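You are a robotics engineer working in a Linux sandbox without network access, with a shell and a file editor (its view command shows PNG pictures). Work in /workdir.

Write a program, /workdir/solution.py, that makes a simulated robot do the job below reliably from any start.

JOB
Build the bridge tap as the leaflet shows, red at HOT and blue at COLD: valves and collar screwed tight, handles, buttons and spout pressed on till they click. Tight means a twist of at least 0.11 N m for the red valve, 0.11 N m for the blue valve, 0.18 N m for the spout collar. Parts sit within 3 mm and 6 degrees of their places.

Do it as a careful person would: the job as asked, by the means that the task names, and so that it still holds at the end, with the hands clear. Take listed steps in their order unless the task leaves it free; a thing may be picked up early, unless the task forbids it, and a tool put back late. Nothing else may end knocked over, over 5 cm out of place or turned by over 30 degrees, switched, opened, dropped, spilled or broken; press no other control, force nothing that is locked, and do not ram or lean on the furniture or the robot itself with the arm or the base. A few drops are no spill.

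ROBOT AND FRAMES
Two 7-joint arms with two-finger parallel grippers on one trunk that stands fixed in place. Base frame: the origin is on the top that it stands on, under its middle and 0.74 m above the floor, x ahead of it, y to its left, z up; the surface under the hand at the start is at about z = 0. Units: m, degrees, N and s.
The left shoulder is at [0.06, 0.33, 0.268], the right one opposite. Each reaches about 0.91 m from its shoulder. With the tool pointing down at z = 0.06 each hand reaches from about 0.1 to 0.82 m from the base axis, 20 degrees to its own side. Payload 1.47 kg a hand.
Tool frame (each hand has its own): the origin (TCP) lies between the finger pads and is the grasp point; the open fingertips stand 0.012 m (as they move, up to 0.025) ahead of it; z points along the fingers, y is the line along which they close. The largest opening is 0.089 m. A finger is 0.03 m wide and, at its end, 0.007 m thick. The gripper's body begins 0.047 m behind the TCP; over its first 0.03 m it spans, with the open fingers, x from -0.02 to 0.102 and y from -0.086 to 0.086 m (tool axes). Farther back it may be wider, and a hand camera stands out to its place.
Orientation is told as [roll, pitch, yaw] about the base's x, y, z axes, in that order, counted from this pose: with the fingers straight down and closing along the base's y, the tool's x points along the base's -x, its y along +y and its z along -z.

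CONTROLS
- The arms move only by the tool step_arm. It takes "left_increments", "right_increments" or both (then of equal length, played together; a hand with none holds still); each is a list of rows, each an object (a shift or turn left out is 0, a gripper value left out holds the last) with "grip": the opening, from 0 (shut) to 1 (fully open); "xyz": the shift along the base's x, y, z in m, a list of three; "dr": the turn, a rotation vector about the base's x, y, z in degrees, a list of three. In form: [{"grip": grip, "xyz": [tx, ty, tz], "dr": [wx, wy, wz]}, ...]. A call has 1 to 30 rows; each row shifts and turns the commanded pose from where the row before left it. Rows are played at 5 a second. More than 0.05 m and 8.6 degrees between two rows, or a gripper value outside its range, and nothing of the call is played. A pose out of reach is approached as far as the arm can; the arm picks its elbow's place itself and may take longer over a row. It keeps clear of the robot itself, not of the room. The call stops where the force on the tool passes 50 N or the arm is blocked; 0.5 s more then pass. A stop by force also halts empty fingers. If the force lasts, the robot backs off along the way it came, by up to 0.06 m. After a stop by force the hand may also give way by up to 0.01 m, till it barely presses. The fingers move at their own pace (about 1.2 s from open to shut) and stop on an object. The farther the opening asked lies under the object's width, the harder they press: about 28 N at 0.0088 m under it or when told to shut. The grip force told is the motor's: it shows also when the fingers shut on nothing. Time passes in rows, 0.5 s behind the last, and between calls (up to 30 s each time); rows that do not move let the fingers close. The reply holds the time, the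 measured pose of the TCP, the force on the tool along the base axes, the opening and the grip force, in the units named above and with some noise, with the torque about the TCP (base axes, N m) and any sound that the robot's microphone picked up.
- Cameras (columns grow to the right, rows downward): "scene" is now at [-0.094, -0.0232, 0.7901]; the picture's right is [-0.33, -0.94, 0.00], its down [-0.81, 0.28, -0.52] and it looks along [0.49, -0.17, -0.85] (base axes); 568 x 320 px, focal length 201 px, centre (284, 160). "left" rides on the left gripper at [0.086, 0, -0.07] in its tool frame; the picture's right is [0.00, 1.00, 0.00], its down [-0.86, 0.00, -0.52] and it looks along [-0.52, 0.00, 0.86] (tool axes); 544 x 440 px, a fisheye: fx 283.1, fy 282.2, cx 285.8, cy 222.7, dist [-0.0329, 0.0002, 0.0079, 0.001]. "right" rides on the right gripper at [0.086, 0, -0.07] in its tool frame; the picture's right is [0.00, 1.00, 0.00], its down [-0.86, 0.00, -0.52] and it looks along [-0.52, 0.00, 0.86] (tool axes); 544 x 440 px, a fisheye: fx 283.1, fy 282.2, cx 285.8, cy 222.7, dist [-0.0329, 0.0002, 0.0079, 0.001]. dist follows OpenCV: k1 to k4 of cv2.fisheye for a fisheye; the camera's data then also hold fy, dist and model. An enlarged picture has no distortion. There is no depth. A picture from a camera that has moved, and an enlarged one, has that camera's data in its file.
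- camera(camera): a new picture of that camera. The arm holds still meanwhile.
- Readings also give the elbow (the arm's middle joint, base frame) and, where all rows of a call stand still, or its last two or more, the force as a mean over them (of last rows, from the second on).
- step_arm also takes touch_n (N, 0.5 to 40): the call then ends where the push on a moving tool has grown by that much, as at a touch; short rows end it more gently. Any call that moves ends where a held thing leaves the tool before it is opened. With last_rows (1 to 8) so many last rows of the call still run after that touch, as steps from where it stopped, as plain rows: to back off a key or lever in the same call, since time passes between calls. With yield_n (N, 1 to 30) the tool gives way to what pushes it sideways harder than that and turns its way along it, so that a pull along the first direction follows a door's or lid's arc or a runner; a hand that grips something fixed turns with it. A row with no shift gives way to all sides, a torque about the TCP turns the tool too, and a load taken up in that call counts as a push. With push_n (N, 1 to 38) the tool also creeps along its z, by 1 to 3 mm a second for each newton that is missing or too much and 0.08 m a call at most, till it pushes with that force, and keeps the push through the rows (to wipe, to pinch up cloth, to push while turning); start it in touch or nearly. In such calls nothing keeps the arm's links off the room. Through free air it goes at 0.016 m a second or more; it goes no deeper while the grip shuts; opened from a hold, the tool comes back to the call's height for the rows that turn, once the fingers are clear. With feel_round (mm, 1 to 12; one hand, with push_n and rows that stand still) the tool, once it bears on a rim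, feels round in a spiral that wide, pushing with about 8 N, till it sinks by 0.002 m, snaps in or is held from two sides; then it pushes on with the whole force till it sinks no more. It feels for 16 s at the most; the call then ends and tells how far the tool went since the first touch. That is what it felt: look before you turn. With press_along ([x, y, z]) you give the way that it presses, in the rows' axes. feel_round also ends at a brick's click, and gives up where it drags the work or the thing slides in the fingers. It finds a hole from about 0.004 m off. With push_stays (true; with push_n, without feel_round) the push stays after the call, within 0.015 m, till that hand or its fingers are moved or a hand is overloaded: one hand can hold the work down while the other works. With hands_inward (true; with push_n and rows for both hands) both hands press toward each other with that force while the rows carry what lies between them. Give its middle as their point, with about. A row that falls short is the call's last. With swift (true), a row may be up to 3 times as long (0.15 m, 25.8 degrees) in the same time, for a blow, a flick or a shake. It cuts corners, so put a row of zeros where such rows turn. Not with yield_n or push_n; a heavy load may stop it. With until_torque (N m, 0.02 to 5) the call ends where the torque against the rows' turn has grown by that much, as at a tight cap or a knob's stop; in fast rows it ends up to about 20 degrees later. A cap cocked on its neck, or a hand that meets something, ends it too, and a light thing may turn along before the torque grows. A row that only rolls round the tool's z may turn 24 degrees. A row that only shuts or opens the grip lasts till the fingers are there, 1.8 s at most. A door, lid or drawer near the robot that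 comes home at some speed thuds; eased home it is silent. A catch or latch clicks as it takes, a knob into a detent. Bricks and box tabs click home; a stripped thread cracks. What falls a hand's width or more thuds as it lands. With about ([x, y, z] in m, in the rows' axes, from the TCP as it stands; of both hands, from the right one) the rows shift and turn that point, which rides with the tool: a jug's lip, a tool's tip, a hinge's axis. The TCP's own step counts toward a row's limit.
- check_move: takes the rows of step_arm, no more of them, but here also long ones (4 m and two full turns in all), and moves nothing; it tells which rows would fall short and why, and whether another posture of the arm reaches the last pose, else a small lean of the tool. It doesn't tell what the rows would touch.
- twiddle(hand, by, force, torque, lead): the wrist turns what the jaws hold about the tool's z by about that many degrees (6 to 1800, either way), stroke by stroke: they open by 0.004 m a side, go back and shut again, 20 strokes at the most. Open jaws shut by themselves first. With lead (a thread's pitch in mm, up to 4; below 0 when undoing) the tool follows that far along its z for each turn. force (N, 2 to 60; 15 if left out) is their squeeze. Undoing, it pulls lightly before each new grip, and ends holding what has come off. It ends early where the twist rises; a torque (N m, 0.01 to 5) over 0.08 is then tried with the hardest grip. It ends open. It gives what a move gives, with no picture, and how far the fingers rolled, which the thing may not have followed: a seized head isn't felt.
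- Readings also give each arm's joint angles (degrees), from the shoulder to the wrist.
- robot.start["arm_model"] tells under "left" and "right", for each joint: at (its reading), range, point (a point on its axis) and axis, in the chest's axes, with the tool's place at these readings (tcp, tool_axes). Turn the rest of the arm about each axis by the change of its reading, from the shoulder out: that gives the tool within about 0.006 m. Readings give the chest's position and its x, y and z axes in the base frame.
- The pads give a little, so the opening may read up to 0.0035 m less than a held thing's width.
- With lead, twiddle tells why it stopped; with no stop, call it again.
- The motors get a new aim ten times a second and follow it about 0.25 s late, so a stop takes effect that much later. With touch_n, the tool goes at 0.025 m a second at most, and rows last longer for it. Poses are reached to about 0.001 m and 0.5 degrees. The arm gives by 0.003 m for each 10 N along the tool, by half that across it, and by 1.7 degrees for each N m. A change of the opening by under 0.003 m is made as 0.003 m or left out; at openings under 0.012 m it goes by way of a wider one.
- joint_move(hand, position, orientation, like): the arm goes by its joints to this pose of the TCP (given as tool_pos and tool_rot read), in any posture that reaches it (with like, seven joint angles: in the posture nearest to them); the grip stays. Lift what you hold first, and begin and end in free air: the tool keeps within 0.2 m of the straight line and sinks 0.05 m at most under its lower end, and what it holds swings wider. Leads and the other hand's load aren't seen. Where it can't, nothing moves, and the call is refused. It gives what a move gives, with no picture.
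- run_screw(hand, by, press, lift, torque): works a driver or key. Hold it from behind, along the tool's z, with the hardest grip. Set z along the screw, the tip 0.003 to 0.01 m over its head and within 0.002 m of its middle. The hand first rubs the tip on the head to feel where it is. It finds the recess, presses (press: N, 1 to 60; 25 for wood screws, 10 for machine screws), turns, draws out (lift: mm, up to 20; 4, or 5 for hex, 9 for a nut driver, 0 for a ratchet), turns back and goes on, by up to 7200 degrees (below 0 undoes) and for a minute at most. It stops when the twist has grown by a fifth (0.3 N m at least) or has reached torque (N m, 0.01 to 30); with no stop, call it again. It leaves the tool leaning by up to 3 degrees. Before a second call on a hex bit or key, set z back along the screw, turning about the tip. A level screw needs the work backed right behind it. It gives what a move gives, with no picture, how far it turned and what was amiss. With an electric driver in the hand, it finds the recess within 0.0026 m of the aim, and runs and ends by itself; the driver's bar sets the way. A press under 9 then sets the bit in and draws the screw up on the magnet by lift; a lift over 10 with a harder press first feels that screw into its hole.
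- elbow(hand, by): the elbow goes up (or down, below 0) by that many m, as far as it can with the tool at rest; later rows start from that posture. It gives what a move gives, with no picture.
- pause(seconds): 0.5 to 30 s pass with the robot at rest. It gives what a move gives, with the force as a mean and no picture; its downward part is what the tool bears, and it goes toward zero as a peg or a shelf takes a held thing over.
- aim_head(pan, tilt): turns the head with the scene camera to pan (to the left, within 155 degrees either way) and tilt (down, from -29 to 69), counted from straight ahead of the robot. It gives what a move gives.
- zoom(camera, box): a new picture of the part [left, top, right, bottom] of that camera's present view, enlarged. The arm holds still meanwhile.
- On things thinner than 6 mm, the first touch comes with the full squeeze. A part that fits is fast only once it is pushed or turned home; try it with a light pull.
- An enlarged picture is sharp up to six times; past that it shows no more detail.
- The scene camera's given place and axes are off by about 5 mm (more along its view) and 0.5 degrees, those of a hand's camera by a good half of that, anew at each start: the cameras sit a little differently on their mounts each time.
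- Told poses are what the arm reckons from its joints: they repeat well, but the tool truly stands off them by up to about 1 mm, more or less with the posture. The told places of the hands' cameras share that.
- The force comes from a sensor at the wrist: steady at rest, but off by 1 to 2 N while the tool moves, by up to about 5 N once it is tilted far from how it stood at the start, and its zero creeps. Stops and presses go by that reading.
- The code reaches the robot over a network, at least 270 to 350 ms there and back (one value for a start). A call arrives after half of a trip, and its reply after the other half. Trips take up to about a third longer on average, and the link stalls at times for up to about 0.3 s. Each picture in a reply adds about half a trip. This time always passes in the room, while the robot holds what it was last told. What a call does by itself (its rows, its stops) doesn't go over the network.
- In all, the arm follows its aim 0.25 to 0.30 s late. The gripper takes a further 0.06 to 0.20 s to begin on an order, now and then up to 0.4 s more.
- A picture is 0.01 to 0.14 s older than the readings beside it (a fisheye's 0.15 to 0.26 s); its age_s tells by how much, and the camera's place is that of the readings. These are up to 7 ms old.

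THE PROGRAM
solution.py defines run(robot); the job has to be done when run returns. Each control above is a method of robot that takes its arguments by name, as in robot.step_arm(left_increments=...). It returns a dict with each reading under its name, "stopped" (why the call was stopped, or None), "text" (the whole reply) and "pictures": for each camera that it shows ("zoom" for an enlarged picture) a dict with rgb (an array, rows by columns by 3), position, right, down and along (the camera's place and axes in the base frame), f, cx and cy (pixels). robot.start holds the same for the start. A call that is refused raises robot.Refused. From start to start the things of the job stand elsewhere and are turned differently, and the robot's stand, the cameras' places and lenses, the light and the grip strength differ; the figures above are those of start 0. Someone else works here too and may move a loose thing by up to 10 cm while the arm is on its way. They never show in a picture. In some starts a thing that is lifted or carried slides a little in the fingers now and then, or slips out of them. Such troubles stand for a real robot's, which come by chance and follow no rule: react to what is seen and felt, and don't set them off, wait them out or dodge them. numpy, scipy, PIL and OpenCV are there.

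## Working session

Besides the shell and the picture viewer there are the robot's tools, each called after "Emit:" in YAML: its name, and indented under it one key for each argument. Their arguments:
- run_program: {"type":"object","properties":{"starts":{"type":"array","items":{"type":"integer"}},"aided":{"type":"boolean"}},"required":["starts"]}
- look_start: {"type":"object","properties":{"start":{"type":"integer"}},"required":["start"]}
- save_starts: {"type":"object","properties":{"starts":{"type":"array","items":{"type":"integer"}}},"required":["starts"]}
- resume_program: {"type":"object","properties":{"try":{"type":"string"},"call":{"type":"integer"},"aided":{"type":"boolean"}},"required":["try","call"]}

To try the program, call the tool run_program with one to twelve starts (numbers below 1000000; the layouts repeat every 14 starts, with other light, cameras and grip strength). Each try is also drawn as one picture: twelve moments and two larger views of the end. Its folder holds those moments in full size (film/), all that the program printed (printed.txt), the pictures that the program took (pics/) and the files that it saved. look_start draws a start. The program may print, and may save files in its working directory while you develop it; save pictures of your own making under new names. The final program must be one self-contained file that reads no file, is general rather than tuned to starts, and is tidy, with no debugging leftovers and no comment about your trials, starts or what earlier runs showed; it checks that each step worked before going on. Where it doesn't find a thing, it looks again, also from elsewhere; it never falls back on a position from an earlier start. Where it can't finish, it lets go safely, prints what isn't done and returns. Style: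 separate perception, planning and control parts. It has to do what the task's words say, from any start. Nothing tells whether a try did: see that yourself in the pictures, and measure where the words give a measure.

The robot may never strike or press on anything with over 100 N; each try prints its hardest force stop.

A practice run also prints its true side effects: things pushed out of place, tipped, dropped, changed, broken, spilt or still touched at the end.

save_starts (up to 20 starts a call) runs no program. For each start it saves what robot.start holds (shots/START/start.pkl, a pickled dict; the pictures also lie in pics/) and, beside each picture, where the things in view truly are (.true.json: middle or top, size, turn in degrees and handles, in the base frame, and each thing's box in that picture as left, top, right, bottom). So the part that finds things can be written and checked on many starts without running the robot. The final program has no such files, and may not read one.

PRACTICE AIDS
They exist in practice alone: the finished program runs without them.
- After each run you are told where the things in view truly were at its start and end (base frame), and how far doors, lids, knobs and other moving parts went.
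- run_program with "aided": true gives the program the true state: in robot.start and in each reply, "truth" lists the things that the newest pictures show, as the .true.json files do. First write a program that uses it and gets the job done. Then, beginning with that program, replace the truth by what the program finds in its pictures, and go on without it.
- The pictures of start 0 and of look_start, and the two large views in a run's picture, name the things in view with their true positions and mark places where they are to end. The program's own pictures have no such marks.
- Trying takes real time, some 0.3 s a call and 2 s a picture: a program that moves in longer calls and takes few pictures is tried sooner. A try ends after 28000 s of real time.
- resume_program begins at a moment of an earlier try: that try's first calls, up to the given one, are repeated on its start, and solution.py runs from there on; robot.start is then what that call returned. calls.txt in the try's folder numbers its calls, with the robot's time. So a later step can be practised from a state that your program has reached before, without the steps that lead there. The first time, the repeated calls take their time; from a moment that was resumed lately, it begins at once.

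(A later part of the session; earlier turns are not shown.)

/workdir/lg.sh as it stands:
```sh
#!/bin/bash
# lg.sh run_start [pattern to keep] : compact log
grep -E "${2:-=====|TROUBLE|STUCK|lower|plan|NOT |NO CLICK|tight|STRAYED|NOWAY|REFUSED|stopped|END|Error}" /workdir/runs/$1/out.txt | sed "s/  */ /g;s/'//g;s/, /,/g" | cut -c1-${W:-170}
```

View /workdir/m.png

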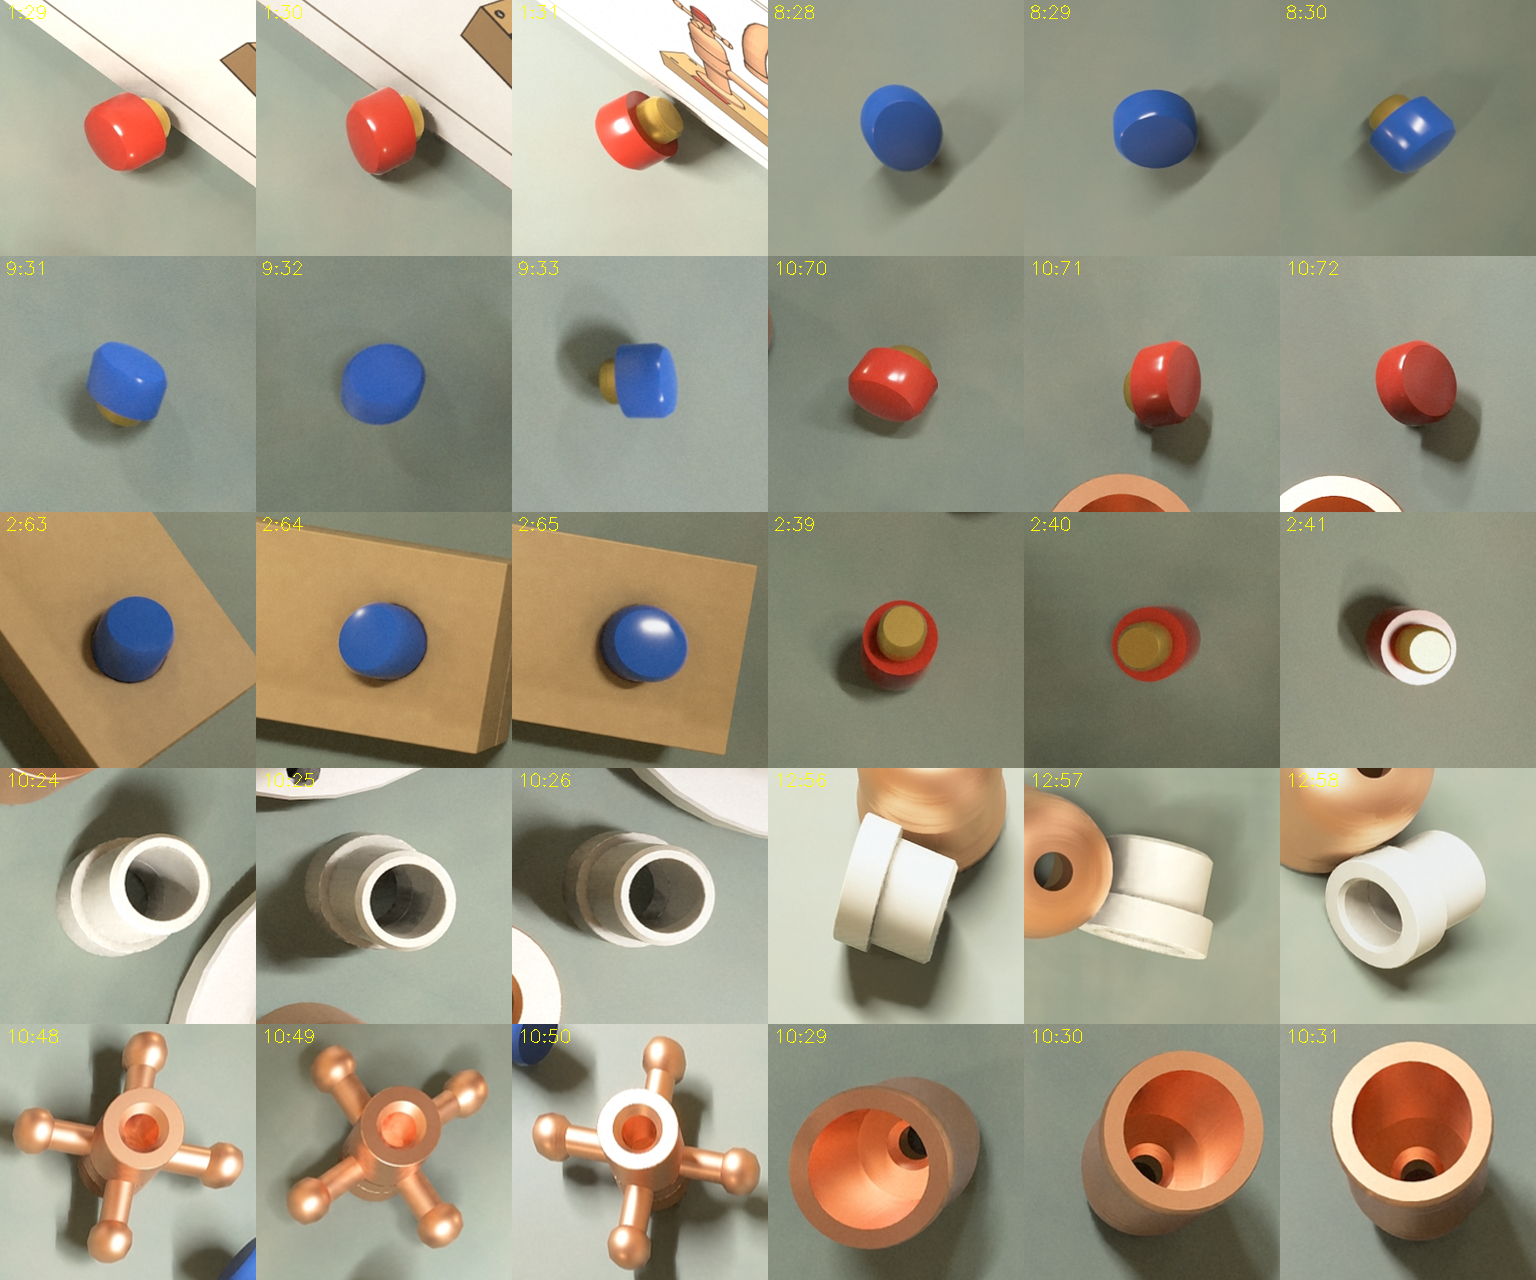

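Emit:
run_program:
  starts: [30,31,32,33,34,35,36,37,38,39,40,41]

```text
start 30: the program ran to its end; ended at 1815 s after 1004 calls; force stops 0; side effects: none; picture: runs/030_start30/film.png
truly, at the start (base frame, m): valve shroud middle [0.189, -0.573, 0.016], turned 59.0 degrees; valve shroud middle [0.388, -0.446, 0.016], turned 158.0 degrees; nylon bush middle [0.188, -0.452, 0.013], turned 63.0 degrees; red valve middle [0.12, 0.01, 0.012], turned -49.0 degrees; cross handle middle [0.203, 0.194, 0.011], turned 30.0 degrees; red index button middle [0.396, -0.056, 0.008], turned 78.0 degrees; blue valve middle [0.18, 0.077, 0.012], turned 78.0 degrees; cross handle middle [0.382, 0.032, 0.011], turned 180.0 degrees; blue index button middle [0.28, -0.018, 0.008], turned -91.0 degrees; spout collar middle [0.307, -0.354, 0.013], turned -40.0 degrees; swan neck spout middle [0.32, -0.667, 0.092], turned 29.0 degrees; leaflet middle [0.57, -0.151, 0.133], turned -92.0 degrees; spout block middle [0.309, -0.648, 0.02], turned 29.0 degrees; valve block middle [0.202, 0.006, 0.01], turned -100.0 degrees
truly, at the end (base frame, m): valve shroud middle [0.23, -0.159, 0.131], turned 158.0 degrees; valve shroud middle [0.231, -0.34, 0.131], turned -58.0 degrees; nylon bush middle [0.23, -0.25, 0.126], turned -158.0 degrees; red valve middle [0.23, -0.16, 0.128], turned -120.0 degrees; cross handle middle [0.23, -0.16, 0.161], turned 0.0 degrees; red index button middle [0.23, -0.16, 0.175], turned 59.0 degrees; blue valve middle [0.23, -0.34, 0.128], turned -60.0 degrees; cross handle middle [0.23, -0.34, 0.161], turned 0.0 degrees; blue index button middle [0.23, -0.34, 0.175], turned 137.0 degrees; spout collar middle [0.23, -0.25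, 0.132], turned -1.0 degrees; swan neck spout middle [0.179, -0.245, 0.199], turned -95.0 degrees
CRASH 9, in <lambda>
    new = lambda *a, **k: f(old, *a, **k)
                          ~^^^^^^^^^^^^^^
  File "solution.py", line 2879, in _
    if _D['troubles'] > 8: raise SystemError('too many troubles')
                           ^^^^^^^^^^^^^^^^^^^^^^^^^^^^^^^^^^^^^^
SystemError: too many troubles

start 31: the program did not end by itself; ended at 57 s after 39 calls; force stops 0; side effects: none; picture: runs/030_start31/film.png
truly, at the start (base frame, m): valve shroud middle [0.39, -0.142, 0.016], turned -138.0 degrees; valve shroud middle [0.599, -0.341, 0.016], turned 57.0 degrees; nylon bush middle [0.421, -0.445, 0.013], turned -55.0 degrees; red valve middle [0.223, -0.179, 0.012], turned 111.0 degrees; cross handle middle [0.028, -0.208, 0.011], turned 84.0 degrees; red index button middle [0.314, -0.072, 0.008], turned -61.0 degrees; blue valve middle [0.141, -0.056, 0.012], turned 37.0 degrees; cross handle middle [0.171, 0.032, 0.011], turned 55.0 degrees; blue index button middle [0.213, -0.066, 0.008], turned 149.0 degrees; spout collar middle [0.52, -0.412, 0.013], turned -120.0 degrees; swan neck spout middle [0.618, -0.562, 0.092], turned 23.0 degrees; leaflet middle [0.575, -0.031, 0.133], turned -28.0 degrees; spout block middle [0.609, -0.542, 0.02], turned 23.0 degrees; valve block middle [0.133, -0.108, 0.01], turned -32.0 degrees
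truly, at the end (base frame, m): valve shroud middle [0.39, -0.142, 0.016], turned -138.0 degrees; valve shroud middle [0.599, -0.341, 0.016], turned 57.0 degrees; nylon bush middle [0.421, -0.445, 0.013], turned -55.0 degrees; red valve middle [0.223, -0.179, 0.012], turned 111.0 degrees; cross handle middle [0.028, -0.208, 0.011], turned 84.0 degrees; red index button middle [0.314, -0.072, 0.008], turned -61.0 degrees; blue valve middle [0.141, -0.056, 0.012], turned 37.0 degrees; cross handle middle [0.171, 0.032, 0.011], turned 55.0 degrees; blue index button middle [0.213, -0.066, 0.008], turned 149.0 degrees; spout collar middle [0.52, -0.412, 0.013], turned -120.0 degrees; swan neck spout middle [0.618, -0.562, 0.092], turned 23.0 degrees; valve block middle [0.133, -0.108, 0.01], turned -32.0 degrees

start 32: the program ran to its end; ended at 1662 s after 845 calls; force stops 0; side effects: none; picture: runs/030_start32/film.png
truly, at the start (base frame, m): valve shroud middle [0.159, -0.151, 0.016], turned 4.0 degrees; valve shroud middle [0.178, -0.378, 0.016], turned -108.0 degrees; nylon bush middle [0.147, -0.098, 0.013], turned -77.0 degrees; red valve middle [0.12, 0.174, 0.012], turned -142.0 degrees; cross handle middle [0.191, 0.393, 0.011], turned -107.0 degrees; red index button middle [0.309, 0.017, 0.008], turned -170.0 degrees; blue valve middle [0.264, 0.226, 0.012], turned -2.0 degrees; cross handle middle [0.282, 0.297, 0.011], turned -61.0 degrees; blue index button middle [0.305, 0.136, 0.008], turned -6.0 degrees; spout collar middle [0.298, -0.271, 0.013], turned -148.0 degrees; swan neck spout middle [0.362, -0.427, 0.092], turned -27.0 degrees; leaflet middle [0.54, -0.07, 0.133], turned -87.0 degrees; valve block middle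 [0.2, 0.2, 0.01], turned -90.0 degrees; spout block middle [0.371, -0.408, 0.02], turned -27.0 degrees
truly, at the end (base frame, m): valve shroud middle [0.231, -0.14, 0.131], turned 24.0 degrees; valve shroud middle [0.23, 0.04, 0.131], turned -128.0 degrees; nylon bush middle [0.23, -0.05, 0.127], turned -58.0 degrees; red valve middle [0.23, 0.04, 0.128], turned -120.0 degrees; cross handle middle [0.23, -0.14, 0.161], turned 180.0 degrees; red index button middle [0.23, 0.04, 0.175], turned 169.0 degrees; blue valve middle [0.23, -0.14, 0.128], turned -42.0 degrees; cross handle middle [0.23, 0.04, 0.161], turned -90.0 degrees; blue index button middle [0.23, -0.14, 0.175], turned -152.0 degrees; spout collar middle [0.23, -0.05, 0.133], turned -164.0 degrees; swan neck spout middle [0.181, -0.05, 0.199], turned -90.0 degrees
The tap is built.

start 33: the program ran to its end; ended at 2239 s after 1103 calls; force stops 0; side effects: none; picture: runs/030_start33/film.png
truly, at the start (base frame, m): valve shroud middle [0.006, -0.539, 0.016], turned -163.0 degrees; valve shroud middle [0.056, -0.176, 0.016], turned 7.0 degrees; nylon bush middle [0.389, -0.366, 0.013], turned 46.0 degrees; red valve middle [0.212, 0.037, 0.041], turned -95.0 degrees; cross handle middle [0.095, 0.207, 0.011], turned 19.0 degrees; red index button middle [0.28, 0.078, 0.008], turned -87.0 degrees; blue valve middle [0.127, 0.092, 0.012], turned 116.0 degrees; cross handle middle [0.457, 0.145, 0.011], turned 69.0 degrees; blue index button middle [0.406, 0.072, 0.008], turned -68.0 degrees; spout collar middle [0.292, -0.344, 0.013], turned -136.0 degrees; swan neck spout middle [0.262, -0.579, 0.092], turned -21.0 degrees; spout block middle [0.27, -0.558,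 0.02], turned -21.0 degrees; leaflet middle [0.548, -0.243, 0.133], turned -93.0 degrees; valve block middle [0.214, 0.065, 0.01], turned -95.0 degrees
truly, at the end (base frame, m): valve shroud middle [0.231, -0.06, 0.131], turned 100.0 degrees; valve shroud middle [0.23, -0.239, 0.131], turned -25.0 degrees; nylon bush middle [0.231, -0.15, 0.127], turned 105.0 degrees; red valve middle [0.23, -0.06, 0.128], turned -76.0 degrees; cross handle middle [0.23, -0.06, 0.161], turned 0.0 degrees; red index button middle [0.23, -0.06, 0.175], turned -108.0 degrees; blue valve middle [0.23, -0.24, 0.128], turned -40.0 degrees; cross handle middle [0.23, -0.24, 0.161], turned 90.0 degrees; blue index button middle [0.23, -0.24, 0.175], turned 111.0 degrees; spout collar middle [0.23, -0.15, 0.133], turned -86.0 degrees; swan neck spout middle [0.181, -0.151, 0.199], turned -89.0 degrees; spout block middle [0.27, -0.557, 0.02], turned -21.0 degrees
The tap is built.

start 34: the program ran to its end; ended at 1525 s after 855 calls; force stops 0; side effects: none; picture: runs/030_start34/film.png
truly, at the start (base frame, m): valve shroud middle [0.207, -0.257, 0.016], turned -38.0 degrees; valve shroud middle [0.351, -0.069, 0.016], turned 45.0 degrees; nylon bush middle [0.253, -0.468, 0.013], turned 16.0 degrees; red valve middle [0.08, 0.135, 0.012], turned 32.0 degrees; cross handle middle [0.209, 0.378, 0.011], turned 112.0 degrees; red index button middle [0.322, 0.192, 0.008], turned 164.0 degrees; blue valve middle [0.053, 0.221, 0.012], turned -68.0 degrees; cross handle middle [0.35, 0.389, 0.011], turned 128.0 degrees; blue index button middle [0.353, 0.233, 0.008], turned -3.0 degrees; spout collar middle [0.323, -0.227, 0.013], turned 165.0 degrees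; swan neck spout middle [0.384, -0.395, 0.092], turned 37.0 degrees; leaflet middle [0.502, 0.052, 0.133], turned -87.0 degrees; spout block middle [0.371, -0.377, 0.02], turned 37.0 degrees; valve block middle [0.118, 0.174, 0.01], turned -76.0 degrees
truly, at the end (base frame, m): valve shroud middle [0.23, 0.04, 0.131], turned -99.0 degrees; valve shroud middle [0.23, -0.14, 0.131], turned 26.0 degrees; nylon bush middle [0.23, -0.05, 0.127], turned -5.0 degrees; red valve middle [0.23, 0.04, 0.128], turned -40.0 degrees; cross handle middle [0.23, -0.14, 0.161], turned -90.0 degrees; red index button middle [0.23, 0.04, 0.175], turned 144.0 degrees; blue valve middle [0.23, -0.14, 0.128], turned 95.0 degrees; cross handle middle [0.23, 0.04, 0.161], turned 90.0 degrees; blue index button middle [0.23, -0.14, 0.175], turned 16.0 degrees; spout collar middle [0.23, -0.05, 0.133], turned 148.0 degrees; swan neck spout middle [0.181, -0.049, 0.199], turned -91.0 degrees
The tap is built.

start 35: the program ran to its end; ended at 1736 s after 865 calls; force stops 0; side effects: none; picture: runs/030_start35/film.png
truly, at the start (base frame, m): valve shroud middle [0.128, -0.615, 0.016], turned 63.0 degrees; valve shroud middle [0.086, -0.458, 0.016], turned 165.0 degrees; nylon bush middle [0.38, -0.43, 0.013], turned -54.0 degrees; red valve middle [0.128, -0.072, 0.012], turned -173.0 degrees; cross handle middle [0.171, 0.145, 0.011], turned 37.0 degrees; red index button middle [0.275, -0.01, 0.008], turned 16.0 degrees; blue valve middle [0.146, -0.001, 0.012], turned -18.0 degrees; cross handle middle [0.278, 0.1, 0.011], turned -9.0 degrees; blue index button middle [0.313, -0.022, 0.008], turned 179.0 degrees; spout collar middle [0.292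, -0.445, 0.013], turned -168.0 degrees; swan neck spout middle [0.371, -0.635, 0.092], turned -3.0 degrees; leaflet middle [0.487, -0.167, 0.133], turned -84.0 degrees; valve block middle [0.2, 0.0, 0.01], turned -90.0 degrees
truly, at the end (base frame, m): valve shroud middle [0.23, -0.161, 0.131], turned -156.0 degrees; valve shroud middle [0.229, -0.34, 0.131], turned -115.0 degrees; nylon bush middle [0.23, -0.25, 0.127], turned -153.0 degrees; red valve middle [0.23, -0.16, 0.128], turned -21.0 degrees; cross handle middle [0.23, -0.34, 0.161], turned 180.0 degrees; red index button middle [0.23, -0.16, 0.175], turned -2.0 degrees; blue valve middle [0.23, -0.34, 0.128], turned -39.0 degrees; cross handle middle [0.23, -0.16, 0.161], turned 0.0 degrees; blue index button middle [0.23, -0.34, 0.175], turned 45.0 degrees; spout collar middle [0.23, -0.25, 0.133], turned -118.0 degrees; swan neck spout middle [0.181, -0.25, 0.199], turned -90.0 degrees; leaflet middle [0.487, -0.167, 0.133], turned -84.0 degrees; valve block middle [0.2, 0.0, 0.01], turned -90.0 degrees
The tap is built.

start 36: the program ran to its end; ended at 2632 s after 1252 calls; force stops 0; side effects: none; picture: runs/030_start36/film.png
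truly, at the start (base frame, m): valve shroud middle [0.469, -0.286, 0.016], turned 77.0 degrees; valve shroud middle [0.563, -0.299, 0.016], turned -111.0 degrees; nylon bush middle [0.367, -0.61, 0.013], turned 139.0 degrees; red valve middle [0.186, -0.214, 0.012], turned 123.0 degrees; cross handle middle [0.013, -0.197, 0.011], turned -112.0 degrees; red index button middle [0.308, -0.02, 0.008], turned 40.0 degrees; blue valve middle [0.087, -0.152, 0.041], turned -36.0 degrees; cross handle middle [0.137, 0.053, 0.011], turned 90.0 degrees; blue index button middle [0.116, -0.069, 0.008], turned 69.0 degrees; spout collar middle [0.444, -0.483, 0.013], turned -122.0 degrees; swan neck spout middle [0.732, -0.44, 0.092], turned 83.0 degrees; leaflet middle [0.549, -0.021, 0.133], turned -59.0 degrees; valve block middle [0.11, -0.168, 0.01], turned -36.0 degrees
truly, at the end (base frame, m): valve shroud middle [0.404, -0.361, 0.131], turned 62.0 degrees; valve shroud middle [0.276, -0.234, 0.131], turned -87.0 degrees; nylon bush middle [0.339, -0.297, 0.127], turned -156.0 degrees; red valve middle [0.276, -0.233, 0.128], turned 5.0 degrees; cross handle middle [0.403, -0.361, 0.161], turned -135.0 degrees; red index button middle [0.276, -0.233, 0.175], turned 65.0 degrees; blue valve middle [0.403, -0.361, 0.128], turned -15.0 degrees; cross handle middle [0.276, -0.233, 0.161], turned -45.0 degrees; blue index button middle [0.403, -0.361, 0.175], turned -154.0 degrees; spout collar middle [0.339, -0.297, 0.133], turned -127.0 degrees; swan neck spout middle [0.305, -0.332, 0.199], turned -44.0 degrees
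The tap is built.

start 37: the program ran to its end; ended at 2550 s after 1295 calls; force stops 0; side effects: bt handle1 is still touched; picture: runs/030_start37/film.png
truly, at the start (base frame, m): valve shroud middle [0.421, -0.497, 0.016], turned 9.0 degrees; valve shroud middle [0.09, -0.718, 0.016], turned 24.0 degrees; nylon bush middle [0.117, -0.629, 0.013], turned 83.0 degrees; red valve middle [0.161, -0.067, 0.014], turned -154.0 degrees; cross handle middle [0.221, 0.141, 0.011], turned -136.0 degrees; red index button middle [0.32, -0.152, 0.008], turned -61.0 degrees; blue valve middle [0.218, 0.003, 0.012], turned 15.0 degrees; cross handle middle [0.371, 0.081, 0.011], turned 64.0 degrees; blue index button middle [0.313, -0.004, 0.008], turned -74.0 degrees; spout collar middle [0.183, -0.48, 0.013], turned 55.0 degrees; swan neck spout middle [0.359, -0.621, 0.092], turned -34.0 degrees; leaflet middle [0.57, -0.216, 0.133], turned -109.0 degrees; valve block middle [0.18, -0.017, 0.01], turned -66.0 degrees
truly, at the end (base frame, m): valve shroud middle [0.23, -0.159, 0.131], turned -50.0 degrees; valve shroud middle [0.23, -0.341, 0.131], turned 139.0 degrees; nylon bush middle [0.117, -0.629, 0.013], turned 83.0 degrees; red valve middle [0.23, -0.16, 0.128], turned -79.0 degrees; cross handle middle [0.221, 0.141, 0.011], turned -136.0 degrees; red index button middle [0.32, -0.152, 0.008], turned -61.0 degrees; blue valve middle [0.23, -0.34, 0.128], turned -46.0 degrees; cross handle middle [0.23, -0.16, 0.194], turned 90.0 degrees; blue index button middle [0.313, -0.004, 0.008], turned -74.0 degrees; spout collar middle [0.183, -0.48, 0.013], turned 55.0 degrees; swan neck spout middle [0.359, -0.621, 0.092], turned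 -34.0 degrees; valve block middle [0.183, -0.016, 0.01], turned -63.0 degrees; leaflet middle [0.57, -0.216, 0.133], turned -109.0 degrees
CRASH 9, in <lambda>
    new = lambda *a, **k: f(old, *a, **k)
                          ~^^^^^^^^^^^^^^
  File "solution.py", line 2879, in _
    if _D['troubles'] > 8: raise SystemError('too many troubles')
                           ^^^^^^^^^^^^^^^^^^^^^^^^^^^^^^^^^^^^^^
SystemError: too many troubles

start 38: the program ran to its end; ended at 1482 s after 894 calls; force stops 0; side effects: none; picture: runs/030_start38/film.png
truly, at the start (base frame, m): valve shroud middle [0.161, -0.06, 0.016], turned 126.0 degrees; valve shroud middle [0.346, -0.181, 0.016], turned -164.0 degrees; nylon bush middle [0.155, -0.212, 0.013], turned -19.0 degrees; red valve middle [0.141, 0.142, 0.012], turned -26.0 degrees; cross handle middle [0.29, 0.395, 0.011], turned 110.0 degrees; red index button middle [0.141, 0.004, 0.008], turned 96.0 degrees; blue valve middle [0.275, 0.291, 0.012], turned 28.0 degrees; cross handle middle [0.407, 0.347, 0.011], turned 66.0 degrees; blue index button middle [0.354, 0.252, 0.008], turned -123.0 degrees; spout collar middle [0.199, -0.324, 0.013], turned -38.0 degrees; swan neck spout middle [0.356, -0.465, 0.092], turned 14.0 degrees; leaflet middle [0.556, -0.026, 0.133], turned -101.0 degrees; valve block middle [0.259, 0.223, 0.01], turned -67.0 degrees
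truly, at the end (base frame, m): valve shroud middle [0.23, -0.14, 0.131], turned 105.0 degrees; valve shroud middle [0.23, 0.04, 0.131], turned -104.0 degrees; nylon bush middle [0.231, -0.05, 0.127], turned -87.0 degrees; red valve middle [0.23, 0.04, 0.128], turned -121.0 degrees; cross handle middle [0.23, 0.04, 0.161], turned 0.0 degrees; red index button middle [0.23, 0.04, 0.175], turned 116.0 degrees; blue valve middle [0.23, -0.14, 0.128], turned -41.0 degrees; cross handle middle [0.23, -0.14, 0.161], turned 0.0 degrees; blue index button middle [0.23, -0.14, 0.175], turned 177.0 degrees; spout collar middle [0.23, -0.05, 0.132], turned -97.0 degrees; swan neck spout middle [0.181, -0.048, 0.199], turned -92.0 degrees
The tap is built.

start 39: the program ran to its end; ended at 1867 s after 1042 calls; force stops 0; side effects: none; picture: runs/030_start39/film.png
truly, at the start (base frame, m): valve shroud middle [0.308, -0.295, 0.016], turned -93.0 degrees; valve shroud middle [0.09, -0.664, 0.016], turned 180.0 degrees; nylon bush middle [0.181, -0.491, 0.013], turned 1.0 degrees; red valve middle [0.105, -0.072, 0.012], turned -35.0 degrees; cross handle middle [0.172, 0.173, 0.011], turned 58.0 degrees; red index button middle [0.305, -0.091, 0.008], turned 160.0 degrees; blue valve middle [0.118, -0.014, 0.012], turned -149.0 degrees; cross handle middle [0.376, 0.07, 0.011], turned -27.0 degrees; blue index button middle [0.241, -0.095, 0.008], turned 171.0 degrees; spout collar middle [0.297, -0.407, 0.013], turned 65.0 degrees; swan neck spout middle [0.259, -0.687, 0.092], turned 6.0 degrees; leaflet middle [0.466, -0.224, 0.133], turned -84.0 degrees; spout block middle [0.256, -0.665, 0.02], turned 6.0 degrees; valve block middle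 [0.2, 0.0, 0.01], turned -90.0 degrees
truly, at the end (base frame, m): valve shroud middle [0.23, -0.34, 0.131], turned -55.0 degrees; valve shroud middle [0.23, -0.16, 0.131], turned -36.0 degrees; nylon bush middle [0.23, -0.25, 0.127], turned -100.0 degrees; red valve middle [0.23, -0.16, 0.128], turned 89.0 degrees; cross handle middle [0.23, -0.34, 0.161], turned 0.0 degrees; red index button middle [0.23, -0.16, 0.175], turned 140.0 degrees; blue valve middle [0.23, -0.34, 0.128], turned -158.0 degrees; cross handle middle [0.23, -0.16, 0.161], turned 0.0 degrees; blue index button middle [0.23, -0.34, 0.175], turned 70.0 degrees; spout collar middle [0.23, -0.25, 0.133], turned 92.0 degrees; swan neck spout middle [0.181, -0.25, 0.199], turned -90.0 degrees; leaflet middle [0.466, -0.224, 0.133], turned -84.0 degrees; valve block middle [0.2, 0.0, 0.01], turned -90.0 degrees
The tap is built.

start 40: the program ran to its end; ended at 1677 s after 976 calls; force stops 0; side effects: none; picture: runs/030_start40/film.png
truly, at the start (base frame, m): valve shroud middle [0.116, -0.194, 0.016], turned 114.0 degrees; valve shroud middle [0.069, -0.529, 0.016], turned -103.0 degrees; nylon bush middle [0.122, -0.593, 0.013], turned -84.0 degrees; red valve middle [0.237, -0.079, 0.012], turned -109.0 degrees; cross handle middle [0.153, 0.192, 0.011], turned -176.0 degrees; red index button middle [0.313, -0.226, 0.008], turned -17.0 degrees; blue valve middle [0.144, 0.047, 0.012], turned 167.0 degrees; cross handle middle [0.356, 0.119, 0.011], turned -104.0 degrees; blue index button middle [0.279, 0.005, 0.008], turned -102.0 degrees; spout collar middle [0.377, -0.463, 0.013], turned -82.0 degrees; swan neck spout middle [0.388, -0.631, 0.092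], turned 23.0 degrees; valve block middle [0.2, 0.0, 0.01], turned -90.0 degrees; spout block middle [0.38, -0.61, 0.02], turned 23.0 degrees; leaflet middle [0.559, -0.264, 0.133], turned -91.0 degrees
truly, at the end (base frame, m): valve shroud middle [0.23, -0.34, 0.131], turned 33.0 degrees; valve shroud middle [0.23, -0.161, 0.131], turned -3.0 degrees; nylon bush middle [0.122, -0.593, 0.013], turned -84.0 degrees; red valve middle [0.23, -0.16, 0.128], turned -176.0 degrees; cross handle middle [0.23, -0.16, 0.161], turned -90.0 degrees; red index button middle [0.23, -0.16, 0.175], turned -28.0 degrees; blue valve middle [0.23, -0.34, 0.128], turned -91.0 degrees; cross handle middle [0.23, -0.34, 0.161], turned 90.0 degrees; blue index button middle [0.23, -0.34, 0.177], turned 7.0 degrees; spout collar middle [0.377, -0.463, 0.013], turned -82.0 degrees; swan neck spout middle [0.388, -0.631, 0.092], turned 23.0 degrees; leaflet middle [0.559, -0.264, 0.133], turned -91.0 degrees; spout block middle [0.38, -0.61, 0.02], turned 23.0 degrees; valve block middle [0.197, 0.004, 0.01], turned -91.0 degrees
CRASH 9, in <lambda>
    new = lambda *a, **k: f(old, *a, **k)
                          ~^^^^^^^^^^^^^^
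  File "solution.py", line 2879, in _
    if _D['troubles'] > 8: raise SystemError('too many troubles')
                           ^^^^^^^^^^^^^^^^^^^^^^^^^^^^^^^^^^^^^^
SystemError: too many troubles

start 41: the program ran to its end; ended at 1941 s after 954 calls; force stops 0; side effects: none; picture: runs/030_start41/film.png
truly, at the start (base frame, m): valve shroud middle [0.323, -0.323, 0.016], turned -83.0 degrees; valve shroud middle [0.385, -0.358, 0.016], turned -6.0 degrees; nylon bush middle [0.065, -0.527, 0.013], turned -58.0 degrees; red valve middle [0.115, -0.012, 0.012], turned 59.0 degrees; cross handle middle [0.265, 0.201, 0.011], turned 29.0 degrees; red index button middle [0.331, -0.141, 0.008], turned 74.0 degrees; blue valve middle [0.128, 0.059, 0.012], turned 26.0 degrees; cross handle middle [0.343, 0.026, 0.011], turned -178.0 degrees; blue index button middle [0.381, -0.056, 0.008], turned 143.0 degrees; spout collar middle [0.323, -0.398, 0.013], turned -106.0 degrees; swan neck spout middle [0.326, -0.609, 0.092], turned 14.0 degrees; leaflet middle [0.582, -0.257, 0.133], turned -91.0 degrees; spout block middle [0.321, -0.587, 0.02], turned 14.0 degrees; valve block middle [0.184, 0.01, 0.01], turned -85.0 degrees
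truly, at the end (base frame, m): valve shroud middle [0.229, -0.34, 0.131], turned -104.0 degrees; valve shroud middle [0.23, -0.159, 0.131], turned -31.0 degrees; red valve middle [0.23, -0.16, 0.128], turned 0.0 degrees; cross handle middle [0.23, -0.34, 0.161], turned 91.0 degrees; red index button middle [0.23, -0.16, 0.175], turned 54.0 degrees; blue valve middle [0.23, -0.34, 0.128], turned 177.0 degrees; cross handle middle [0.23, -0.16, 0.161], turned -180.0 degrees; blue index button middle [0.23, -0.34, 0.175], turned 0.0 degrees; spout collar middle [0.23, -0.25, 0.133], turned -162.0 degrees; swan neck spout middle [0.181, -0.253, 0.199], turned -87.0 degrees; valve block middle [0.184, 0.01, 0.01], turned -85.0 degrees; leaflet middle [0.582, -0.257, 0.133], turned -91.0 degrees; spout block middle [0.321, -0.586, 0.02], turned 13.0 degrees
The tap is built.
```

```bash
cd /workdir; cat runs/030_start31/out.txt | cut -c1-200; cat runs/030_start31/printed.txt | tail; tail -3 runs/030_start31/calls.txt | cut -c1-200; ls runs/030_start31; for s in 30 32 33 34 35 36 37 38 39 40 41; do echo "== $s"; W=200 ./lg.sh 030_start$s "TROUBLE|END|NOWAY|REFUSED|STRAYED|NO PLAN"; done; dmesg 2>/dev/null | tail -5; cat /sys/fs/cgroup/memory.events 2>/dev/null; cat /sys/fs/cgroup/memory.max /sys/fs/cgroup/memory.peak 2>/dev/null
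```

```text
  23.1 mount [-1.1 -2.9 6.1][-0.0 -0.0 0.0] 0.88
  52.8 mount [2.9 -2.3 -1.5][0.0 -0.0 0.0] 0.79
  52.8 labels 1
  52.8 fixtures ('[341.8 -295.6]', np.float64(45.0), np.int64(1)) [577.4 -29.7]
37 55.4 s zoom
38 55.9 s zoom
39 56.4 s zoom
calls.txt
film
film.png
moves.txt
out.txt
pics
printed.txt
solution.py
== 30
 385.0 TROUBLE the blue valve slipped out of the fingers [do,bring,pick,glide,move,play,checked] call 207
 709.2 REFUSED joint_move was refused: it found no way there; nothing moved
 711.4 REFUSED joint_move was refused: it found no way there; nothing moved
 911.4 REFUSED joint_move was refused: it found no way there; nothing moved
 913.5 REFUSED joint_move was refused: it found no way there; nothing moved
1062.4 TROUBLE the blue index button cannot be set down as it is held [do,bring,insert,carry] call 632
1141.8 REFUSED joint_move was refused: it found no way there; nothing moved
1144.2 REFUSED joint_move was refused: it found no way there; nothing moved
1574.3 TROUBLE the right arm was stopped: stopped in row 1 (right hand): the held thing left the tool; the commanded pose is now the measured one [do,bring,send,travel,follow,play,checked] call 911
1615.4 TROUBLE the right arm was stopped: stopped in row 1 (right hand): the held thing left the tool; the commanded pose is now the measured one [do,bring,send,travel,follow,play,checked] call 928
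1729.9 TROUBLE neither hand can get to the work [do,press,hover,visit] call 979
1742.4 TROUBLE neither hand can get to the work [do,press,hover,visit] call 986
1766.3 TROUBLE neither hand can get to the work [do,press,hover,visit] call 992
1790.2 TROUBLE neither hand can get to the work [do,press,hover,visit] call 998
1814.2 TROUBLE neither hand can get to the work [do,press,hover,visit] call 1004
1814.2 END troubles 9 MB 619 cpu 296
== 32
 824.6 REFUSED joint_move was refused: it found no way there; nothing moved
1049.6 TROUBLE the blue index button slipped out of the fingers [do,bring,insert,carry,send,travel,follow,<genexpr>,swing,checked] call 530
1131.8 TROUBLE the blue index button was not made out in the fingers [do,bring,insert,aim] call 570
1233.4 TROUBLE the blue index button at COLD does not sit right [do,press,check] call 625
1289.7 TROUBLE the blue index button at COLD did not click [do,press] call 655
1661.8 END troubles 4 MB 622 cpu 139
== 33
 490.1 REFUSED joint_move was refused: it found no way there; nothing moved
 490.1 REFUSED joint_move was refused: it found no way there; nothing moved
 604.0 TROUBLE the valve shroud slipped out of the fingers [do,bring,insert,carry,send,travel,follow,<genexpr>,swing,checked] call 284
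 784.0 TROUBLE the valve shroud was not made out in the fingers [do,bring,insert,aim] call 357
 934.2 TROUBLE the valve shroud cannot be set down as it is held [do,bring,insert,carry] call 415
1116.2 REFUSED joint_move was refused: it found no way there; nothing moved
1116.2 REFUSED joint_move was refused: it found no way there; nothing moved
1130.6 TROUBLE the cross handle was not made out in the fingers [do,bring,insert,aim] call 514
1358.3 TROUBLE the cross handle at HOT did not go in [do,bring,insert] call 639
1443.1 TROUBLE the cross handle was not made out in the fingers [do,bring,insert,aim] call 684
2239.0 END troubles 6 MB 622 cpu 206
== 34
 349.5 TROUBLE the right hand fell short [do,bring,pick,creep] call 181
 437.3 TROUBLE the right hand fell short [do,bring,pick,creep] call 218
 871.5 REFUSED joint_move was refused: it found no way there; nothing moved
1209.0 TROUBLE the nylon bush did not go in [do,bring,insert] call 677
1524.6 END troubles 3 MB 622 cpu 169
== 35
 601.8 TROUBLE the right arm was stopped: stopped (right hand): the held thing left the tool; the commanded pose is now the measured one [do,bring,locate,inspect,look_near,go_looking,send,travel,follo
 947.6 REFUSED joint_move was refused: it found no way there; nothing moved
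 950.5 REFUSED joint_move was refused: it found no way there; nothing moved
1227.3 REFUSED joint_move was refused: it found no way there; nothing moved
1230.0 REFUSED joint_move was refused: it found no way there; nothing moved
1644.6 TROUBLE the right arm was stopped: stopped in row 1 (right hand): the held thing left the tool; the commanded pose is now the measured one [do,bring,locate,inspect,look_near,go_looking,send,gri
1735.2 NOWAY [ 10. -29. 3. 130. 8. 110. 13.] [-115. -15. 0. 105. 0. 88. 0.] 13.0s [0.0143 0.03 ]
1735.2 END troubles 2 MB 622 cpu 156
== 36
 402.8 TROUBLE the blue valve slipped out of the fingers [do,bring,pick,glide,move,play,checked] call 214
 890.7 REFUSED joint_move was refused: it found no way there; nothing moved
1032.2 TROUBLE the blue index button slipped out of the fingers [do,bring,pick,glide,move,play,checked] call 567
1650.1 TROUBLE the blue index button could not be picked up [do,bring] call 809
2257.6 TROUBLE the blue index button slipped out of the fingers [do,bring,put_down,carry,send,travel,follow,<genexpr>,swing,checked] call 1033
2631.4 END troubles 4 MB 622 cpu 662
== 37
 82.8 NO PLAN [163.8 -67.3 12.0] 6.9s
 149.9 NO PLAN [162.2 -65.9 12.4] 5.8s
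 183.1 NO PLAN [161.5 -66.9 12.2] 5.5s
 212.9 NO PLAN [162.1 -66.6 12.3] 5.4s
 242.8 NO PLAN [162.7 -66.6 12.2] 4.5s
 271.8 NO PLAN [163.4 -65.8 12.0] 4.6s
 302.5 NO PLAN [163.8 -66.0 12.8] 6.3s
 329.6 TROUBLE the red valve could not be picked up [do,bring] call 152
 349.1 NO PLAN [163.4 -66.2 12.1] 5.2s
 380.1 NO PLAN [163.7 -66.8 11.9] 5.7s
 412.8 NO PLAN [163.8 -66.7 12.1] 5.2s
 442.9 NO PLAN [163.1 -66.4 12.1] 5.2s
 473.5 NO PLAN [163.1 -66.1 12.0] 7.3s
 506.5 NO PLAN [163.3 -66.6 12.0] 7.2s
 540.6 NO PLAN [163.6 -66.6 12.1] 6.9s
 573.3 NO PLAN [163.3 -67.0 12.0] 7.2s
 601.9 TROUBLE the red valve could not be picked up [do,bring] call 275
 623.4 NO PLAN [163.1 -66.4 12.0] 5.7s
 654.1 NO PLAN [163.2 -66.3 12.1] 5.9s
 684.8 NO PLAN [163.2 -66.8 12.0] 5.0s
 715.9 NO PLAN [163.2 -66.7 12.0] 5.2s
 747.7 NO PLAN [163.2 -66.1 12.2] 5.0s
 777.7 NO PLAN [162.9 -66.3 11.9] 5.7s
 808.4 NO PLAN [162.9 -65.9 11.9] 4.4s
 837.4 NO PLAN [162.9 -66.1 12.0] 4.6s
 860.9 TROUBLE the red valve could not be picked up [do,bring] call 397
 882.3 NO PLAN [162.9 -66.8 12.1] 6.1s
 914.6 NO PLAN [163.0 -67.0 12.0] 5.8s
 946.7 NO PLAN [162.4 -66.4 11.9] 5.5s
 977.0 NO PLAN [162.4 -66.0 11.9] 5.8s
1007.7 NO PLAN [162.6 -66.3 11.9] 6.0s
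1038.8 NO PLAN [162.8 -67.0 12.0] 5.5s
1071.7 NO PLAN [163.0 -66.4 12.2] 5.6s
1102.5 NO PLAN [162.4 -66.0 11.9] 5.5s
1127.0 TROUBLE the red valve could not be picked up [do,bring] call 520
1143.6 NO PLAN [162.6 -66.4 12.1] 4.9s
1172.5 NO PLAN [162.5 -66.9 12.0] 4.1s
1201.9 NO PLAN [162.1 -66.4 12.0] 4.5s
1231.0 NO PLAN [162.6 -67.0 11.9] 4.1s
1260.5 NO PLAN [162.7 -66.8 12.0] 4.2s
1290.6 NO PLAN [162.5 -67.0 12.0] 4.4s
1322.1 NO PLAN [162.2 -66.4 12.1] 6.2s
1353.2 NO PLAN [161.4 -66.3 12.0] 4.6s
1375.5 TROUBLE the red valve could not be picked up [do,bring] call 644
1393.0 NO PLAN [161.8 -66.5 12.1] 4.2s
1421.6 NO PLAN [162.0 -67.1 12.1] 4.8s
1451.2 NO PLAN [161.4 -66.0 12.4] 5.1s
1481.1 NO PLAN [161.8 -66.8 12.1] 5.5s
1511.8 NO PLAN [161.7 -66.8 12.3] 5.0s
1541.7 NO PLAN [161.7 -66.8 12.1] 4.0s
1570.4 NO PLAN [162.0 -67.1 12.1] 5.4s
1600.4 NO PLAN [161.0 -66.2 12.3] 4.8s
1624.1 TROUBLE the red valve could not be picked up [do,bring] call 763
1645.1 NO PLAN [161.5 -66.5 12.0] 5.1s
2295.0 TROUBLE the valve shroud slipped out of the fingers [do,bring,insert,carry,send,travel,follow,<genexpr>,swing,checked] call 1160
2353.4 TROUBLE the valve shroud slipped out of the fingers [do,bring,pick,glide,move,play,checked] call 1190
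2548.4 TROUBLE the cross handle was not made out in the fingers [do,bring,insert,aim] call 1295
2548.4 END troubles 9 MB 622 cpu 540
== 38
1061.0 TROUBLE the nylon bush did not go in [do,bring,insert] call 653
1434.3 TROUBLE the swan neck spout does not sit right [do,press,check] call 865
1481.9 END troubles 2 MB 622 cpu 123
== 39
 141.9 REFUSED joint_move was refused: it found no way there; nothing moved
 351.3 TROUBLE the blue valve slipped out of the fingers [do,bring,put_down,glide,move,play,checked] call 185
 938.7 REFUSED joint_move was refused: it found no way there; nothing moved
 940.9 REFUSED joint_move was refused: it found no way there; nothing moved
 952.0 TROUBLE the cross handle was not made out in the fingers [do,bring,insert,aim] call 536
 960.9 REFUSED joint_move was refused: it found no way there; nothing moved
 963.1 REFUSED joint_move was refused: it found no way there; nothing moved
1037.2 REFUSED joint_move was refused: it found no way there; nothing moved
1037.2 REFUSED joint_move was refused: it found no way there; nothing moved
1048.7 TROUBLE the cross handle was not made out in the fingers [do,bring,insert,aim] call 598
1057.7 REFUSED joint_move was refused: it found no way there; nothing moved
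1057.7 REFUSED joint_move was refused: it found no way there; nothing moved
1137.8 REFUSED joint_move was refused: it found no way there; nothing moved
1137.8 REFUSED joint_move was refused: it found no way there; nothing moved
1536.7 REFUSED joint_move was refused: it found no way there; nothing moved
1536.7 REFUSED joint_move was refused: it found no way there; nothing moved
1866.5 NOWAY [ 18. -38. -1. 143. 4. 94. 16.] [-120. -15. 0. 105. 0. 88. 0.] 14.1s [0.0084 0.03 ]
1866.5 END troubles 3 MB 622 cpu 199
== 40
 133.8 TROUBLE the red valve slipped out of the fingers [do,bring,put_down,carry,send,travel,follow,<genexpr>,swing,checked] call 69
 450.2 TROUBLE the blue valve slipped out of the fingers [do,bring,put_down,carry,send,travel,follow,<genexpr>,swing,checked] call 241
 560.8 TROUBLE the blue valve slipped out of the fingers [do,bring,pick,glide,move,play,checked] call 302
 633.0 REFUSED joint_move was refused: it found no way there; nothing moved
 846.5 REFUSED joint_move was refused: it found no way there; nothing moved
 849.0 REFUSED joint_move was refused: it found no way there; nothing moved
 851.9 REFUSED joint_move was refused: it found no way there; nothing moved
 853.5 REFUSED joint_move was refused: it found no way there; nothing moved
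 853.5 TROUBLE the left arm found no way [do,bring,send,travel] call 473
 881.6 REFUSED joint_move was refused: it found no way there; nothing moved
 883.3 REFUSED joint_move was refused: it found no way there; nothing moved
 884.9 REFUSED joint_move was refused: it found no way there; nothing moved
 884.9 REFUSED joint_move was refused: it found no way there; nothing moved
 884.9 TROUBLE the left arm found no way [do,bring,send,travel] call 493
1197.9 TROUBLE the cross handle was not made out in the fingers [do,bring,insert,aim] call 673
1383.2 REFUSED joint_move was refused: it found no way there; nothing moved
1385.3 REFUSED joint_move was refused: it found no way there; nothing moved
1584.6 TROUBLE the blue index button at COLD does not sit right [do,bring,insert,check] call 916
1640.0 TROUBLE the blue index button at COLD did not click [do,press] call 951
1675.9 TROUBLE the blue index button at COLD did not click [do,press] call 976
1675.9 END troubles 9 MB 622 cpu 162
== 41
 385.0 TROUBLE the blue valve slipped out of the fingers [do,bring,pick,glide,move,play,checked] call 173
1084.1 TROUBLE the cross handle slipped out of the fingers [do,bring,pick,glide,move,play,checked] call 517
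1151.2 REFUSED joint_move was refused: it found no way there; nothing moved
1154.2 REFUSED joint_move was refused: it found no way there; nothing moved
1166.7 TROUBLE the cross handle was not made out in the fingers [do,bring,insert,aim] call 560
1179.9 REFUSED joint_move was refused: it found no way there; nothing moved
1261.4 REFUSED joint_move was refused: it found no way there; nothing moved
1264.2 REFUSED joint_move was refused: it found no way there; nothing moved
1462.4 REFUSED joint_move was refused: it found no way there; nothing moved
1462.4 REFUSED joint_move was refused: it found no way there; nothing moved
1940.2 NOWAY [ 8. -41. 7. 144. 8. 94. 12.] [-115. -15. 0. 105. 0. 88. 0.] 13.1s [0.0046 0.03 ]
1940.2 END troubles 3 MB 622 cpu 175
```

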